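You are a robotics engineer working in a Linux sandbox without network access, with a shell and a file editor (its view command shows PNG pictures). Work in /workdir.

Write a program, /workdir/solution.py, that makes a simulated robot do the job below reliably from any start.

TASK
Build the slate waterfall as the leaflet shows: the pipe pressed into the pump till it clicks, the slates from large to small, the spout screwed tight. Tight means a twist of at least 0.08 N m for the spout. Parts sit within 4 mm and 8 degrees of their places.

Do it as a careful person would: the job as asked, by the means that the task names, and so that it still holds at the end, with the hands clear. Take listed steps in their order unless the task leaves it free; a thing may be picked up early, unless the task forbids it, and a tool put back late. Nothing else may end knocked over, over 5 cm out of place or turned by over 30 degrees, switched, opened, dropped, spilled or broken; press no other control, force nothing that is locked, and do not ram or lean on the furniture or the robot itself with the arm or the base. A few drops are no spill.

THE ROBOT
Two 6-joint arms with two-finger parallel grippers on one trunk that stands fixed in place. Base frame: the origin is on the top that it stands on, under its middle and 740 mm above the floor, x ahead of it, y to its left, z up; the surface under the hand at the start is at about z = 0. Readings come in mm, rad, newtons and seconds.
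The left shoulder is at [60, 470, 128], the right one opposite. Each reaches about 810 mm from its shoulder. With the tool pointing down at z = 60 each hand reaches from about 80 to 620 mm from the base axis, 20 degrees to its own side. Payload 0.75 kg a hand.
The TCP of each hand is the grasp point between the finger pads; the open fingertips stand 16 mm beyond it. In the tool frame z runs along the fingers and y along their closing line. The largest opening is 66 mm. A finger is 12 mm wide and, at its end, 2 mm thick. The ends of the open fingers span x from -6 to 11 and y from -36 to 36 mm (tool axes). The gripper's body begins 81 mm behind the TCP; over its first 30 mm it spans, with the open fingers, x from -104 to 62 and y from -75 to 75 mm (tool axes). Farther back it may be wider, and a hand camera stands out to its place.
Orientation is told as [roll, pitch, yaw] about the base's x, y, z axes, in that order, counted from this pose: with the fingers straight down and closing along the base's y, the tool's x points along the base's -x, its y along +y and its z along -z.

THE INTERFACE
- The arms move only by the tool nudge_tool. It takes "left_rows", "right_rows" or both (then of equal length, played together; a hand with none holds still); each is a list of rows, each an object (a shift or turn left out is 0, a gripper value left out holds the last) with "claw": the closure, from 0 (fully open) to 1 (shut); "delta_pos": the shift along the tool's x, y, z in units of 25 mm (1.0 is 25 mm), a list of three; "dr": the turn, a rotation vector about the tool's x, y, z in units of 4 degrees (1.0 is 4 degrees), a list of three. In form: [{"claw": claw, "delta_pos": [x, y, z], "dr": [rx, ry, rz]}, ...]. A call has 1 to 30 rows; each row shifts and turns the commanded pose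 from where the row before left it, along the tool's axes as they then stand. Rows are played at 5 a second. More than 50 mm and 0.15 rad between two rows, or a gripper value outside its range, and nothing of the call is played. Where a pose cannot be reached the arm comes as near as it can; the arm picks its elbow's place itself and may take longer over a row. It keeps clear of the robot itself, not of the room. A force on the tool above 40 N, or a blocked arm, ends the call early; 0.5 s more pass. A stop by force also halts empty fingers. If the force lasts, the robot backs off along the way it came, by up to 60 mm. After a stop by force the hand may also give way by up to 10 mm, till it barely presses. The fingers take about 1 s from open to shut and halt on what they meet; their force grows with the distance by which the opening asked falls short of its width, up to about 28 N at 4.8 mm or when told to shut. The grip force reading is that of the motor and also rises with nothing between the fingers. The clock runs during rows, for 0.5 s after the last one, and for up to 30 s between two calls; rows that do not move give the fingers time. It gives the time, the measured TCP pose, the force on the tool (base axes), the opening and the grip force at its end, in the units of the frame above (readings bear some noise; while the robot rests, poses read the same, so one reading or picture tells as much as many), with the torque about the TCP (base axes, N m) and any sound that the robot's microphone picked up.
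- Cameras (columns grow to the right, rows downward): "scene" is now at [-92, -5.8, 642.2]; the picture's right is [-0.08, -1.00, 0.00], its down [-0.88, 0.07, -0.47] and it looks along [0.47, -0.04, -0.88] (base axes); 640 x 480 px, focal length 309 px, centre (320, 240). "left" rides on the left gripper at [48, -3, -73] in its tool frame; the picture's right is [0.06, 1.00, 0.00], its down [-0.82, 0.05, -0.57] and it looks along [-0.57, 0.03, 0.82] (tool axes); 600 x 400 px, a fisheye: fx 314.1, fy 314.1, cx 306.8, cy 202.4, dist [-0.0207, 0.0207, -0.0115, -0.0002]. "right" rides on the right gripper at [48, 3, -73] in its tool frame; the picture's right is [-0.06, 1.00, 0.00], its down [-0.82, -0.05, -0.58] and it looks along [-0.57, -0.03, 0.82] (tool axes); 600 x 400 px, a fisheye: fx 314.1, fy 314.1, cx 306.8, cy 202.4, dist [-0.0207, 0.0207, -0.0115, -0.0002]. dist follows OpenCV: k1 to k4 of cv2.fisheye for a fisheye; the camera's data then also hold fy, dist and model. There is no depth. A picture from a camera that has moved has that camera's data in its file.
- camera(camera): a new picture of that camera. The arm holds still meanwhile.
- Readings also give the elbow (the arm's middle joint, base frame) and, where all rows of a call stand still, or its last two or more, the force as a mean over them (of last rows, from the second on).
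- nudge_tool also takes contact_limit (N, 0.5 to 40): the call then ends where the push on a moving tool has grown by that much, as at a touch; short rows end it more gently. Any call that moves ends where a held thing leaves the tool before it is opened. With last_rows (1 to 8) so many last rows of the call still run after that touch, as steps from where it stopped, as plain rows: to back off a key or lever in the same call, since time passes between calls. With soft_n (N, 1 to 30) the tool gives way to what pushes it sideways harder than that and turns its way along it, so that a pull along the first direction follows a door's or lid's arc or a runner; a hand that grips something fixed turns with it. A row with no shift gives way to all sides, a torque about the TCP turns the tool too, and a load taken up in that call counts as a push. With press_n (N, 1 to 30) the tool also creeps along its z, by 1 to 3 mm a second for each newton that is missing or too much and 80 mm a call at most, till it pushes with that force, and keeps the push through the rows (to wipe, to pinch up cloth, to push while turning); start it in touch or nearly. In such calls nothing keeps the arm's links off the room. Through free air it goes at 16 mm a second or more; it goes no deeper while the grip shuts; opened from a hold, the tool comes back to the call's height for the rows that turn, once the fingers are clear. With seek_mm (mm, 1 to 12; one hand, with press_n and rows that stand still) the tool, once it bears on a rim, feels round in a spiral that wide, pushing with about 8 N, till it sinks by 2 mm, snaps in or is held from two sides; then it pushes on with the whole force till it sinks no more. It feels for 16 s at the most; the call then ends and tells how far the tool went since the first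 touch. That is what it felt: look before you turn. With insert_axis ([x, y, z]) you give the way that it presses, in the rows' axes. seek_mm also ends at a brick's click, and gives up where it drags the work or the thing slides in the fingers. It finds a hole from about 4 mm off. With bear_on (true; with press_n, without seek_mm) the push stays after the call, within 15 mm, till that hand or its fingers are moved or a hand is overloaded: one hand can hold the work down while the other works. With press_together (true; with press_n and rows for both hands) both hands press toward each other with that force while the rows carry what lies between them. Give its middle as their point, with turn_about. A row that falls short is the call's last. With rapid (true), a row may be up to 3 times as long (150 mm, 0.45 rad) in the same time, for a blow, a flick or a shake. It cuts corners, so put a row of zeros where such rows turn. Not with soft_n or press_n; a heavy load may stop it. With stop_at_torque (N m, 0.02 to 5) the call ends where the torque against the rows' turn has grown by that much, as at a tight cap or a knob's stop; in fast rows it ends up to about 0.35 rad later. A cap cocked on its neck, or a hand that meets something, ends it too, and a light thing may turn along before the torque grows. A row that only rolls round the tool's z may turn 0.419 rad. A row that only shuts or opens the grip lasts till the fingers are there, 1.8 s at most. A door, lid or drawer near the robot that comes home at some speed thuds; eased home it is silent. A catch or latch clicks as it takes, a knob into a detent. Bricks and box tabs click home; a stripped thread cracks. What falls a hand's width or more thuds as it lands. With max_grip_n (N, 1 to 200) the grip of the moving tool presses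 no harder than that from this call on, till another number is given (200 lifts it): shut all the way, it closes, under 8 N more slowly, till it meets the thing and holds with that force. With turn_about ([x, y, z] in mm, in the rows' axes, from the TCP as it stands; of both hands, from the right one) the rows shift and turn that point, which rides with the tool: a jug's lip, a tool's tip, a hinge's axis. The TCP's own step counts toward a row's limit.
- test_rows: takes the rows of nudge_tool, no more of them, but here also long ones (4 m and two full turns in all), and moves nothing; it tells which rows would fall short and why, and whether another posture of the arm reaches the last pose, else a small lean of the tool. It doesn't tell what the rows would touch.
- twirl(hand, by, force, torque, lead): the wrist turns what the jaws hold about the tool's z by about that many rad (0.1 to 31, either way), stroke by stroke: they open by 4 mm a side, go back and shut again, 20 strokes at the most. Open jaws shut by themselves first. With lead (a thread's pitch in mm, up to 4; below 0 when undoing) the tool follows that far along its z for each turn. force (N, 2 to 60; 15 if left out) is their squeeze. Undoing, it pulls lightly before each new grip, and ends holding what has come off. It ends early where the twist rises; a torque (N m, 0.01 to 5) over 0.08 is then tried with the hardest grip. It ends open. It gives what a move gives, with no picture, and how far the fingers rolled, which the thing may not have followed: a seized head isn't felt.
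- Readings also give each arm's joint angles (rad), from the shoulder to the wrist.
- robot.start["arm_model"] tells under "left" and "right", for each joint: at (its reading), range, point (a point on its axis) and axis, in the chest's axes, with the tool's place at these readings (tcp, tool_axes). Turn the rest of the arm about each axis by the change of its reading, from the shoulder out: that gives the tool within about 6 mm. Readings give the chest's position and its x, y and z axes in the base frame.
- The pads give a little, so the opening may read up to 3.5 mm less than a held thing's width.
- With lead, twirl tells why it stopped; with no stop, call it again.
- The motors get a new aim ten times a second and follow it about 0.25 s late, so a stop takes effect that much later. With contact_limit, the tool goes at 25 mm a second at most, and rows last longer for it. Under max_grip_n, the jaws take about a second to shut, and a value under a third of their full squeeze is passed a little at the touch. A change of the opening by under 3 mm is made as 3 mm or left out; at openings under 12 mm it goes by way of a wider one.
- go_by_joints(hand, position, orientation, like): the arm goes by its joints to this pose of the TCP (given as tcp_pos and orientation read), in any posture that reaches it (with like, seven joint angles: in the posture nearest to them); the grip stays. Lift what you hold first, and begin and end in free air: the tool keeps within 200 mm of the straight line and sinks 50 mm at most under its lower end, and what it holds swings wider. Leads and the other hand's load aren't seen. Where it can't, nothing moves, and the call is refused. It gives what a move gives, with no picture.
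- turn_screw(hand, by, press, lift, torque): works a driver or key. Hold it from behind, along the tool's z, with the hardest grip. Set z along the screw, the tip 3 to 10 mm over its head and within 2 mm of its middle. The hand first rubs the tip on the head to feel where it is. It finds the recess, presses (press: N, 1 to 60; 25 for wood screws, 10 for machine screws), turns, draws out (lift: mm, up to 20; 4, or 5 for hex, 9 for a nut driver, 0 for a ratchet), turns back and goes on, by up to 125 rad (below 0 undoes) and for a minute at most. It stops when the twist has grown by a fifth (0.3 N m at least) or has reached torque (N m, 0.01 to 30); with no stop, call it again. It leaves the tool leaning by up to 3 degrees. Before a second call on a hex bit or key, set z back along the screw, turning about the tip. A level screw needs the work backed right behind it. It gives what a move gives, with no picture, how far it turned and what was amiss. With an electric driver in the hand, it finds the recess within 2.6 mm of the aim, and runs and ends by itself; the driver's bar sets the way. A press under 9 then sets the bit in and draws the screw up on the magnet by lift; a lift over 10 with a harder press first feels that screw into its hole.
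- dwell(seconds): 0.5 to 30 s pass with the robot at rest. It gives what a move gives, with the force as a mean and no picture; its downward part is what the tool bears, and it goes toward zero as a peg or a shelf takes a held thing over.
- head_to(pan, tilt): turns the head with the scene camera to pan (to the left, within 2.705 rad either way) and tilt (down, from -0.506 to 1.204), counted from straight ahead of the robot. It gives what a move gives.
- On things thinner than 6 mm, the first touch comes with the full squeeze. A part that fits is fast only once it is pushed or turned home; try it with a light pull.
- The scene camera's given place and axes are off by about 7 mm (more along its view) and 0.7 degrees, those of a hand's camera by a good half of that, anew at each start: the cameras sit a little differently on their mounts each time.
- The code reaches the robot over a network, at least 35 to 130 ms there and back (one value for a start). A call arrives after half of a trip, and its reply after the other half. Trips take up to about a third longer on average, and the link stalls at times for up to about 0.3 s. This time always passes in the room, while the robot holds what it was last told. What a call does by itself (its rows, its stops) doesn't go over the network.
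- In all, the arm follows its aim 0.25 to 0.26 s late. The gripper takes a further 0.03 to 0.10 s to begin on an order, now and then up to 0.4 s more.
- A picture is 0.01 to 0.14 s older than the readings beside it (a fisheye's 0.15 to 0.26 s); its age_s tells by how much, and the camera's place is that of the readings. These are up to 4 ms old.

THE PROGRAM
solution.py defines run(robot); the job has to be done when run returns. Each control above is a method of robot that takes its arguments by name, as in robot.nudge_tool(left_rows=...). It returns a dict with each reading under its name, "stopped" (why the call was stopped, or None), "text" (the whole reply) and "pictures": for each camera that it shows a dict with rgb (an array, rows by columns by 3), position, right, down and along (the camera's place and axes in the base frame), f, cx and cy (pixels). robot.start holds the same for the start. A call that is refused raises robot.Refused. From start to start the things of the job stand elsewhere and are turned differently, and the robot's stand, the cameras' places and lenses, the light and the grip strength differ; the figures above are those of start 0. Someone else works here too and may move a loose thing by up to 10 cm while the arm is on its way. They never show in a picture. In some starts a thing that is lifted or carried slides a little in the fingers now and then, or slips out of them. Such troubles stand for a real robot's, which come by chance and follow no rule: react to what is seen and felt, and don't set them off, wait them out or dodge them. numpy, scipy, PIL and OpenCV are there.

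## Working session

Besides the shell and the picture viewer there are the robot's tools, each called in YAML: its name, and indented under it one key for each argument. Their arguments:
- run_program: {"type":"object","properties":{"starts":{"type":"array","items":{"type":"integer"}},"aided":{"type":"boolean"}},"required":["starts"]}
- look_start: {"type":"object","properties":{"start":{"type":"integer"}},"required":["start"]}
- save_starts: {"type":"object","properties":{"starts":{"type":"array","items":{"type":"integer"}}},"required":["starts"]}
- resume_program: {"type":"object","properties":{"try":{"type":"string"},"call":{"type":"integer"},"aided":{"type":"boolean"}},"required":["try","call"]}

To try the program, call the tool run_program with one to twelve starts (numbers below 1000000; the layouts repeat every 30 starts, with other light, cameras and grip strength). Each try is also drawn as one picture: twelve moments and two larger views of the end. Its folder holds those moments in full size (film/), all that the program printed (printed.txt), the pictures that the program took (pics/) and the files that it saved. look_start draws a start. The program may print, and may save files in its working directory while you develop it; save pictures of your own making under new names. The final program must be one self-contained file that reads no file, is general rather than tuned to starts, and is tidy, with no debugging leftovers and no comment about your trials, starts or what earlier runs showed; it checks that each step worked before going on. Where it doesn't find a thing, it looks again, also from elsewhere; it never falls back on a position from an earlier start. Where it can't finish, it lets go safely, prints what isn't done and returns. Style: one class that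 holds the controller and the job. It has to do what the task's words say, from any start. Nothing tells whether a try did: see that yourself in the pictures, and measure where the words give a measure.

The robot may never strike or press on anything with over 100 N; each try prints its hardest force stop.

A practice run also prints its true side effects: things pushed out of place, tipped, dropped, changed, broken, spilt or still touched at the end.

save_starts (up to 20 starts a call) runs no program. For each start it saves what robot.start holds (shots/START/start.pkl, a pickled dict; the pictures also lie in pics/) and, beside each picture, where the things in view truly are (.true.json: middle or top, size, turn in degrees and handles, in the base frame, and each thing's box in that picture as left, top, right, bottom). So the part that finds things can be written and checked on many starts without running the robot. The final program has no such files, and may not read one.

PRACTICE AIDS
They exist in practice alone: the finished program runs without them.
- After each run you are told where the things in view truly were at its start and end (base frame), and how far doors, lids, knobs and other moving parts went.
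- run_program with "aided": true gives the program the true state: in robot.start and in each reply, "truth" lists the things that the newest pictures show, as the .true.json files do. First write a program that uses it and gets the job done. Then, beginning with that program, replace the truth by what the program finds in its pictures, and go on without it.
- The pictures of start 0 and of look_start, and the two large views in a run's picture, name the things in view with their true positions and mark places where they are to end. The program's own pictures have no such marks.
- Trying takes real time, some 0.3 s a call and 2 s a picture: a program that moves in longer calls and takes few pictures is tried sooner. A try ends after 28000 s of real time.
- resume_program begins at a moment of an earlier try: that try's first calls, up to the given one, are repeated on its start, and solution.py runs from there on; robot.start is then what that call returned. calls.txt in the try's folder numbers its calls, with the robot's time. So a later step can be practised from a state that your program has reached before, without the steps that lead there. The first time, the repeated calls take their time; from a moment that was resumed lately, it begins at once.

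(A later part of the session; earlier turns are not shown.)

run_program:
  starts: [323,324,325,326,327,328,329,335]
  aided: true

```text
start 323: the program ran to its end; ended at 2124 s after 1818 calls; force stops 0; side effects: none; picture: runs/076_start323/film.png
truly, at the start (base frame, mm): waterfall basin middle [305.0, 90.0, 28.0], turned -90.0 degrees; cordless pump middle [313.0, -106.0, 17.0], turned -133.0 degrees; filter jacket middle [238.0, 485.0, 13.0], turned -127.0 degrees; basin deck middle [387.0, 340.0, 11.0], turned -86.0 degrees; largest slate middle [55.0, -215.0, 5.0], turned -130.0 degrees; spacer middle [324.0, -269.0, 7.0], turned 88.0 degrees; large slate middle [552.0, -337.0, 5.0], turned 59.0 degrees; spacer middle [333.0, -180.0, 7.0], turned 160.0 degrees; middle slate middle [108.0, 120.0, 5.0], turned 112.0 degrees; spacer middle [422.0, -363.0, 7.0], turned -160.0 degrees; small slate middle [446.0, -45.0, 5.0], turned -37.0 degrees; spacer middle [449.0, 61.0, 7.0], turned -154.0 degrees; smallest slate middle [218.0, -302.0, 5.0], turned 120.0 degrees; plant cup middle [415.0, -186.0, 33.0], turned 40.0 degrees; plant cup middle [212.0, -95.0, 33.0], turned -178.0 degrees; riser pipe middle [204.0, 371.0, 84.0], turned -112.0 degrees
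truly, at the end (base frame, mm): waterfall basin middle [305.0, 90.0, 28.0], turned -90.0 degrees; basin deck middle [306.0, 90.0, 57.0], turned -90.0 degrees; largest slate middle [306.0, 90.0, 72.0], turned 90.0 degrees; large slate middle [305.0, 89.0, 96.0], turned 150.0 degrees; middle slate middle [305.0, 89.0, 120.0], turned -150.0 degrees; small slate middle [305.0, 89.0, 144.0], turned -71.0 degrees; spacer middle [305.0, 89.0, 156.0], turned -115.0 degrees; smallest slate middle [305.0, 89.0, 168.0], turned 180.0 degrees; plant cup middle [260.0, 168.0, 56.0], turned -63.0 degrees; plant cup middle [352.0, 12.0, 56.0], turned 174.0 degrees; spout middle [306.0, 89.0, 189.0], turned -9.0 degrees; wiper head middle [55.0, 735.0, 23.0], turned -90.0 degrees; rake head middle [105.0, 795.0, 22.0], turned -90.0 degrees; brush head middle [5.0, 795.0, 20.0], turned -90.0 degrees; cottage middle [250.0, -585.0, 26.0], turned -90.0 degrees; fir trunk middle [335.0, -595.0, 34.0], turned -90.0 degrees
The waterfall is built.
rec 2 tests 297 END t=2124 cpu=76 pics=182 mem=394

start 324: the program ran to its end; ended at 1864 s after 1477 calls; force stops 0; side effects: none; picture: runs/076_start324/film.png
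truly, at the start (base frame, mm): waterfall basin middle [299.0, 84.0, 28.0], turned -76.0 degrees; cordless pump middle [282.0, 303.0, 17.0], turned -61.0 degrees; filter jacket middle [84.0, 97.0, 13.0], turned -172.0 degrees; basin deck middle [452.0, 332.0, 11.0], turned -3.0 degrees; largest slate middle [172.0, -163.0, 5.0], turned -165.0 degrees; spacer middle [475.0, -68.0, 7.0], turned 44.0 degrees; large slate middle [599.0, -305.0, 5.0], turned 53.0 degrees; spacer middle [411.0, -476.0, 7.0], turned -19.0 degrees; middle slate middle [442.0, -151.0, 5.0], turned 58.0 degrees; spacer middle [273.0, -236.0, 7.0], turned 168.0 degrees; small slate middle [337.0, -147.0, 5.0], turned 8.0 degrees; spacer middle [468.0, -385.0, 7.0], turned 89.0 degrees; smallest slate middle [174.0, -256.0, 5.0], turned 49.0 degrees; plant cup middle [447.0, -331.0, 33.0], turned -161.0 degrees; plant cup middle [254.0, -297.0, 33.0], turned -50.0 degrees; riser pipe middle [160.0, 271.0, 84.0], turned -95.0 degrees
truly, at the end (base frame, mm): waterfall basin middle [299.0, 84.0, 28.0], turned -76.0 degrees; basin deck middle [300.0, 83.0, 57.0], turned -76.0 degrees; largest slate middle [300.0, 84.0, 72.0], turned 104.0 degrees; spacer middle [300.0, 84.0, 156.0], turned 104.0 degrees; large slate middle [300.0, 83.0, 96.0], turned 165.0 degrees; middle slate middle [300.0, 84.0, 120.0], turned 44.0 degrees; small slate middle [300.0, 84.0, 144.0], turned -54.0 degrees; smallest slate middle [300.0, 84.0, 168.0], turned 15.0 degrees; plant cup middle [364.0, 20.0, 56.0], turned -148.0 degrees; plant cup middle [235.0, 147.0, 56.0], turned 96.0 degrees; spout middle [300.0, 84.0, 189.0], turned -23.0 degrees; wiper head middle [55.0, 635.0, 23.0], turned -90.0 degrees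; rake head middle [105.0, 695.0, 22.0], turned -90.0 degrees; brush head middle [5.0, 695.0, 20.0], turned -90.0 degrees; cottage middle [250.0, -685.0, 26.0], turned -90.0 degrees; cottage roof middle [250.0, -590.0, 16.0], turned -90.0 degrees
The waterfall is built.
rec 2 tests 159 END t=1864 cpu=67 pics=155 mem=368

start 325: the program ran to its end; ended at 4052 s after 2237 calls; force stops 0; side effects: none; picture: runs/076_start325/film.png
truly, at the start (base frame, mm): waterfall basin middle [345.0, 80.0, 28.0], turned -96.0 degrees; cordless pump middle [67.0, 181.0, 17.0], turned 25.0 degrees; filter jacket middle [144.0, 327.0, 13.0], turned 79.0 degrees; basin deck middle [414.0, 354.0, 11.0], turned 90.0 degrees; largest slate middle [137.0, 46.0, 5.0], turned 26.0 degrees; spacer middle [396.0, -88.0, 7.0], turned 176.0 degrees; large slate middle [313.0, -86.0, 5.0], turned 175.0 degrees; spacer middle [408.0, -187.0, 7.0], turned 105.0 degrees; middle slate middle [251.0, 292.0, 5.0], turned -18.0 degrees; spacer middle [472.0, 92.0, 7.0], turned 145.0 degrees; small slate middle [139.0, -140.0, 5.0], turned -27.0 degrees; spacer middle [318.0, -176.0, 7.0], turned 128.0 degrees; smallest slate middle [96.0, -249.0, 5.0], turned -130.0 degrees; plant cup middle [473.0, -186.0, 33.0], turned 104.0 degrees; plant cup middle [277.0, -363.0, 33.0], turned -61.0 degrees; riser pipe middle [272.0, 479.0, 84.0], turned -81.0 degrees
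truly, at the end (base frame, mm): waterfall basin middle [345.0, 80.0, 28.0], turned -96.0 degrees; basin deck middle [344.0, 81.0, 57.0], turned -96.0 degrees; largest slate middle [345.0, 80.0, 72.0], turned 84.0 degrees; spacer middle [346.0, 80.0, 132.0], turned 138.0 degrees; large slate middle [346.0, 80.0, 96.0], turned 143.0 degrees; middle slate middle [346.0, 80.0, 120.0], turned 23.0 degrees; spacer middle [472.0, 92.0, 7.0], turned 145.0 degrees; small slate middle [345.0, 80.0, 144.0], turned -74.0 degrees; smallest slate middle [96.0, -249.0, 5.0], turned -130.0 degrees; plant cup middle [307.0, 164.0, 56.0], turned 171.0 degrees; plant cup middle [381.0, -2.0, 56.0], turned 148.0 degrees; riser pipe middle [345.0, 80.0, 105.0], turned 110.0 degrees; spout middle [309.0, -227.0, 15.0], turned 129.0 degrees; wiper head middle [55.0, 735.0, 23.0], turned -90.0 degrees; chimney middle [260.0, -420.0, 19.0], turned -90.0 degrees; rake head middle [105.0, 795.0, 22.0], turned -90.0 degrees
Abort('too many recoveries')
rec 9 tests 140 END t=4048 cpu=190 pics=421 mem=475

start 326: the program ran to its end; ended at 1839 s after 1373 calls; force stops 0; side effects: none; picture: runs/076_start326/film.png
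truly, at the start (base frame, mm): waterfall basin middle [305.0, -10.0, 28.0], turned -90.0 degrees; cordless pump middle [220.0, -163.0, 17.0], turned -84.0 degrees; filter jacket middle [157.0, -1.0, 13.0], turned 104.0 degrees; basin deck middle [369.0, 233.0, 11.0], turned -179.0 degrees; largest slate middle [72.0, -211.0, 5.0], turned 17.0 degrees; spacer middle [382.0, -178.0, 7.0], turned -75.0 degrees; large slate middle [437.0, -71.0, 5.0], turned -78.0 degrees; spacer middle [285.0, -446.0, 7.0], turned 153.0 degrees; middle slate middle [285.0, -224.0, 5.0], turned -83.0 degrees; spacer middle [536.0, -270.0, 7.0], turned -136.0 degrees; small slate middle [376.0, -280.0, 5.0], turned -1.0 degrees; spacer middle [411.0, -226.0, 7.0], turned -105.0 degrees; smallest slate middle [168.0, -102.0, 5.0], turned -10.0 degrees; plant cup middle [495.0, -479.0, 33.0], turned -131.0 degrees; plant cup middle [456.0, -337.0, 33.0], turned 150.0 degrees; riser pipe middle [289.0, 375.0, 84.0], turned -73.0 degrees
truly, at the end (base frame, mm): waterfall basin middle [305.0, -10.0, 28.0], turned -90.0 degrees; basin deck middle [306.0, -9.0, 57.0], turned -90.0 degrees; largest slate middle [306.0, -9.0, 72.0], turned 92.0 degrees; spacer middle [305.0, -9.0, 108.0], turned -73.0 degrees; large slate middle [305.0, -9.0, 96.0], turned -28.0 degrees; spacer middle [306.0, -9.0, 156.0], turned -85.0 degrees; middle slate middle [306.0, -9.0, 120.0], turned -148.0 degrees; small slate middle [306.0, -9.0, 144.0], turned 111.0 degrees; smallest slate middle [305.0, -9.0, 168.0], turned -7.0 degrees; plant cup middle [352.0, -87.0, 56.0], turned 4.0 degrees; plant cup middle [259.0, 69.0, 56.0], turned -169.0 degrees; riser pipe middle [305.0, -10.0, 105.0], turned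 -73.0 degrees; spout middle [305.0, -10.0, 189.0], turned -160.0 degrees; wiper head middle [55.0, 635.0, 23.0], turned -90.0 degrees; rake head middle [105.0, 695.0, 22.0], turned -90.0 degrees; brush head middle [5.0, 695.0, 20.0], turned -90.0 degrees
The waterfall is built.
rec 1 tests 64 END t=1839 cpu=60 pics=148 mem=363

start 327: the program ran to its end; ended at 3989 s after 2398 calls; force stops 0; side effects: none; picture: runs/076_start327/film.png
truly, at the start (base frame, mm): waterfall basin middle [247.0, -31.0, 28.0], turned -3.0 degrees; cordless pump middle [421.0, 80.0, 17.0], turned 89.0 degrees; filter jacket middle [219.0, 371.0, 13.0], turned -143.0 degrees; basin deck middle [377.0, 305.0, 11.0], turned -88.0 degrees; largest slate middle [120.0, -180.0, 5.0], turned -10.0 degrees; spacer middle [467.0, -400.0, 7.0], turned 117.0 degrees; large slate middle [444.0, -108.0, 5.0], turned -84.0 degrees; spacer middle [233.0, -280.0, 7.0], turned 16.0 degrees; middle slate middle [323.0, -201.0, 5.0], turned 172.0 degrees; spacer middle [390.0, -290.0, 7.0], turned 171.0 degrees; small slate middle [475.0, -485.0, 5.0], turned -151.0 degrees; spacer middle [336.0, -440.0, 7.0], turned -174.0 degrees; smallest slate middle [461.0, -317.0, 5.0], turned 79.0 degrees; plant cup middle [240.0, -413.0, 33.0], turned -154.0 degrees; plant cup middle [391.0, -398.0, 33.0], turned -137.0 degrees; riser pipe middle [247.0, 262.0, 84.0], turned -103.0 degrees
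truly, at the end (base frame, mm): waterfall basin middle [247.0, -31.0, 28.0], turned -3.0 degrees; basin deck middle [248.0, -31.0, 57.0], turned 177.0 degrees; largest slate middle [248.0, -30.0, 72.0], turned -3.0 degrees; spacer middle [246.0, -31.0, 156.0], turned 145.0 degrees; large slate middle [247.0, -30.0, 96.0], turned -123.0 degrees; middle slate middle [247.0, -30.0, 120.0], turned -63.0 degrees; spacer middle [247.0, -30.0, 132.0], turned -98.0 degrees; small slate middle [247.0, -30.0, 144.0], turned -163.0 degrees; smallest slate middle [247.0, -30.0, 168.0], turned 86.0 degrees; plant cup middle [167.0, -74.0, 56.0], turned -36.0 degrees; plant cup middle [328.0, 12.0, 56.0], turned -50.0 degrees; riser pipe middle [247.0, -31.0, 105.0], turned 0.0 degrees; spout middle [74.0, -173.0, 11.0], turned 128.0 degrees; lamp post middle [420.0, -615.0, 33.0], turned -90.0 degrees; fir top middle [405.0, -690.0, 21.0], turned -90.0 degrees; fir trunk middle [335.0, -695.0, 34.0], turned -90.0 degrees
Abort('too many recoveries')
rec 9 tests 239 END t=3989 cpu=127 pics=436 mem=445

start 328: the program ran to its end; ended at 2022 s after 1512 calls; force stops 0; side effects: none; picture: runs/076_start328/film.png
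truly, at the start (base frame, mm): waterfall basin middle [256.0, 133.0, 28.0], turned -174.0 degrees; cordless pump middle [249.0, 334.0, 17.0], turned -160.0 degrees; filter jacket middle [149.0, 318.0, 13.0], turned -161.0 degrees; basin deck middle [389.0, 430.0, 11.0], turned -102.0 degrees; largest slate middle [135.0, -5.0, 5.0], turned 178.0 degrees; spacer middle [564.0, -40.0, 7.0], turned 39.0 degrees; large slate middle [157.0, -266.0, 5.0], turned 24.0 degrees; spacer middle [253.0, -55.0, 7.0], turned 171.0 degrees; middle slate middle [447.0, 171.0, 5.0], turned -90.0 degrees; spacer middle [421.0, 50.0, 7.0], turned -88.0 degrees; small slate middle [587.0, -181.0, 5.0], turned 118.0 degrees; spacer middle [321.0, -282.0, 7.0], turned -127.0 degrees; smallest slate middle [85.0, -104.0, 5.0], turned -179.0 degrees; plant cup middle [476.0, -28.0, 33.0], turned 17.0 degrees; plant cup middle [400.0, -53.0, 33.0], turned 9.0 degrees; riser pipe middle [243.0, 589.0, 84.0], turned -71.0 degrees
truly, at the end (base frame, mm): waterfall basin middle [256.0, 133.0, 28.0], turned -174.0 degrees; basin deck middle [256.0, 133.0, 57.0], turned 6.0 degrees; largest slate middle [256.0, 133.0, 72.0], turned 6.0 degrees; large slate middle [255.0, 133.0, 96.0], turned -114.0 degrees; middle slate middle [256.0, 133.0, 120.0], turned 126.0 degrees; small slate middle [256.0, 133.0, 144.0], turned -155.0 degrees; smallest slate middle [256.0, 133.0, 168.0], turned 95.0 degrees; plant cup middle [183.0, 78.0, 56.0], turned 57.0 degrees; plant cup middle [328.0, 187.0, 56.0], turned -55.0 degrees; spout middle [256.0, 133.0, 189.0], turned 114.0 degrees; pipe holder middle [243.0, 589.0, 15.0], turned -71.0 degrees; wiper head middle [55.0, 835.0, 23.0], turned -90.0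 degrees; garden base middle [305.0, -680.0, 12.0], turned -90.0 degrees; cottage middle [250.0, -485.0, 26.0], turned -90.0 degrees; brush head middle [5.0, 895.0, 20.0], turned -90.0 degrees; fir trunk middle [335.0, -495.0, 34.0], turned -90.0 degrees
The waterfall is built.
rec 2 tests 86 END t=2022 cpu=79 pics=172 mem=408

start 329: the program ran to its end; ended at 1945 s after 1529 calls; force stops 0; side effects: none; picture: runs/076_start329/film.png
truly, at the start (base frame, mm): waterfall basin middle [204.0, 35.0, 28.0], turned 172.0 degrees; cordless pump middle [182.0, 374.0, 17.0], turned 148.0 degrees; filter jacket middle [260.0, 488.0, 13.0], turned -19.0 degrees; basin deck middle [421.0, 284.0, 11.0], turned -90.0 degrees; largest slate middle [35.0, -315.0, 5.0], turned 171.0 degrees; spacer middle [153.0, -133.0, 7.0], turned 12.0 degrees; large slate middle [490.0, -256.0, 5.0], turned 100.0 degrees; spacer middle [168.0, -179.0, 7.0], turned -131.0 degrees; middle slate middle [385.0, -58.0, 5.0], turned -85.0 degrees; spacer middle [589.0, -350.0, 7.0], turned -54.0 degrees; small slate middle [358.0, -178.0, 5.0], turned 84.0 degrees; spacer middle [339.0, -330.0, 7.0], turned -26.0 degrees; smallest slate middle [253.0, -329.0, 5.0], turned -144.0 degrees; plant cup middle [330.0, -256.0, 33.0], turned 17.0 degrees; plant cup middle [246.0, -221.0, 33.0], turned -1.0 degrees; riser pipe middle [271.0, 380.0, 84.0], turned -120.0 degrees
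truly, at the end (base frame, mm): waterfall basin middle [204.0, 35.0, 28.0], turned 172.0 degrees; basin deck middle [205.0, 36.0, 57.0], turned 172.0 degrees; largest slate middle [204.0, 35.0, 72.0], turned -8.0 degrees; large slate middle [204.0, 36.0, 96.0], turned 53.0 degrees; middle slate middle [204.0, 36.0, 120.0], turned -68.0 degrees; small slate middle [205.0, 36.0, 144.0], turned 11.0 degrees; smallest slate middle [205.0, 36.0, 168.0], turned -99.0 degrees; plant cup middle [121.0, 0.0, 56.0], turned 9.0 degrees; plant cup middle [288.0, 70.0, 56.0], turned -178.0 degrees; spout middle [204.0, 35.0, 189.0], turned 110.0 degrees; wiper head middle [55.0, 685.0, 23.0], turned -90.0 degrees; brush head middle [5.0, 745.0, 20.0], turned -90.0 degrees; cottage middle [250.0, -635.0, 26.0], turned -90.0 degrees; cottage roof middle [250.0, -540.0, 16.0], turned -90.0 degrees; fir trunk middle [335.0, -645.0, 34.0], turned -90.0 degrees; green tool handle middle [45.0, 850.0, 8.0], turned -90.0 degrees
The waterfall is built.
rec 1 tests 194 END t=1944 cpu=68 pics=152 mem=366

start 335: the program ran to its end; ended at 1944 s after 1671 calls; force stops 0; side effects: none; picture: runs/076_start335/film.png
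truly, at the start (base frame, mm): waterfall basin middle [316.0, 134.0, 28.0], turned -85.0 degrees; cordless pump middle [453.0, 51.0, 17.0], turned -42.0 degrees; filter jacket middle [75.0, 139.0, 13.0], turned -122.0 degrees; basin deck middle [428.0, 460.0, 11.0], turned -104.0 degrees; largest slate middle [280.0, -186.0, 5.0], turned -66.0 degrees; spacer middle [621.0, -236.0, 7.0], turned -149.0 degrees; large slate middle [127.0, 44.0, 5.0], turned -172.0 degrees; spacer middle [447.0, -91.0, 7.0], turned 29.0 degrees; middle slate middle [400.0, -194.0, 5.0], turned -124.0 degrees; spacer middle [614.0, -349.0, 7.0], turned -157.0 degrees; small slate middle [68.0, -314.0, 5.0], turned 108.0 degrees; spacer middle [541.0, -209.0, 7.0], turned -17.0 degrees; smallest slate middle [372.0, -348.0, 5.0], turned -173.0 degrees; plant cup middle [198.0, -313.0, 33.0], turned 149.0 degrees; plant cup middle [443.0, -316.0, 33.0], turned 4.0 degrees; riser pipe middle [281.0, 443.0, 84.0], turned -92.0 degrees
truly, at the end (base frame, mm): waterfall basin middle [316.0, 134.0, 28.0], turned -85.0 degrees; basin deck middle [316.0, 134.0, 57.0], turned -85.0 degrees; largest slate middle [316.0, 135.0, 72.0], turned 94.0 degrees; large slate middle [316.0, 135.0, 96.0], turned -25.0 degrees; middle slate middle [316.0, 134.0, 120.0], turned -146.0 degrees; spacer middle [316.0, 134.0, 156.0], turned -78.0 degrees; small slate middle [316.0, 134.0, 144.0], turned 115.0 degrees; smallest slate middle [316.0, 134.0, 168.0], turned 5.0 degrees; plant cup middle [369.0, 61.0, 56.0], turned 164.0 degrees; plant cup middle [264.0, 208.0, 56.0], turned 102.0 degrees; spout middle [316.0, 134.0, 189.0], turned -78.0 degrees; wiper head middle [55.0, 735.0, 23.0], turned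 -90.0 degrees; cottage middle [250.0, -585.0, 26.0], turned -90.0 degrees; brush head middle [5.0, 795.0, 20.0], turned -90.0 degrees; fir trunk middle [335.0, -595.0, 34.0], turned -90.0 degrees; cottage roof middle [250.0, -490.0, 16.0], turned -90.0 degrees
The waterfall is built.
rec 3 tests 256 END t=1944 cpu=73 pics=170 mem=383
```

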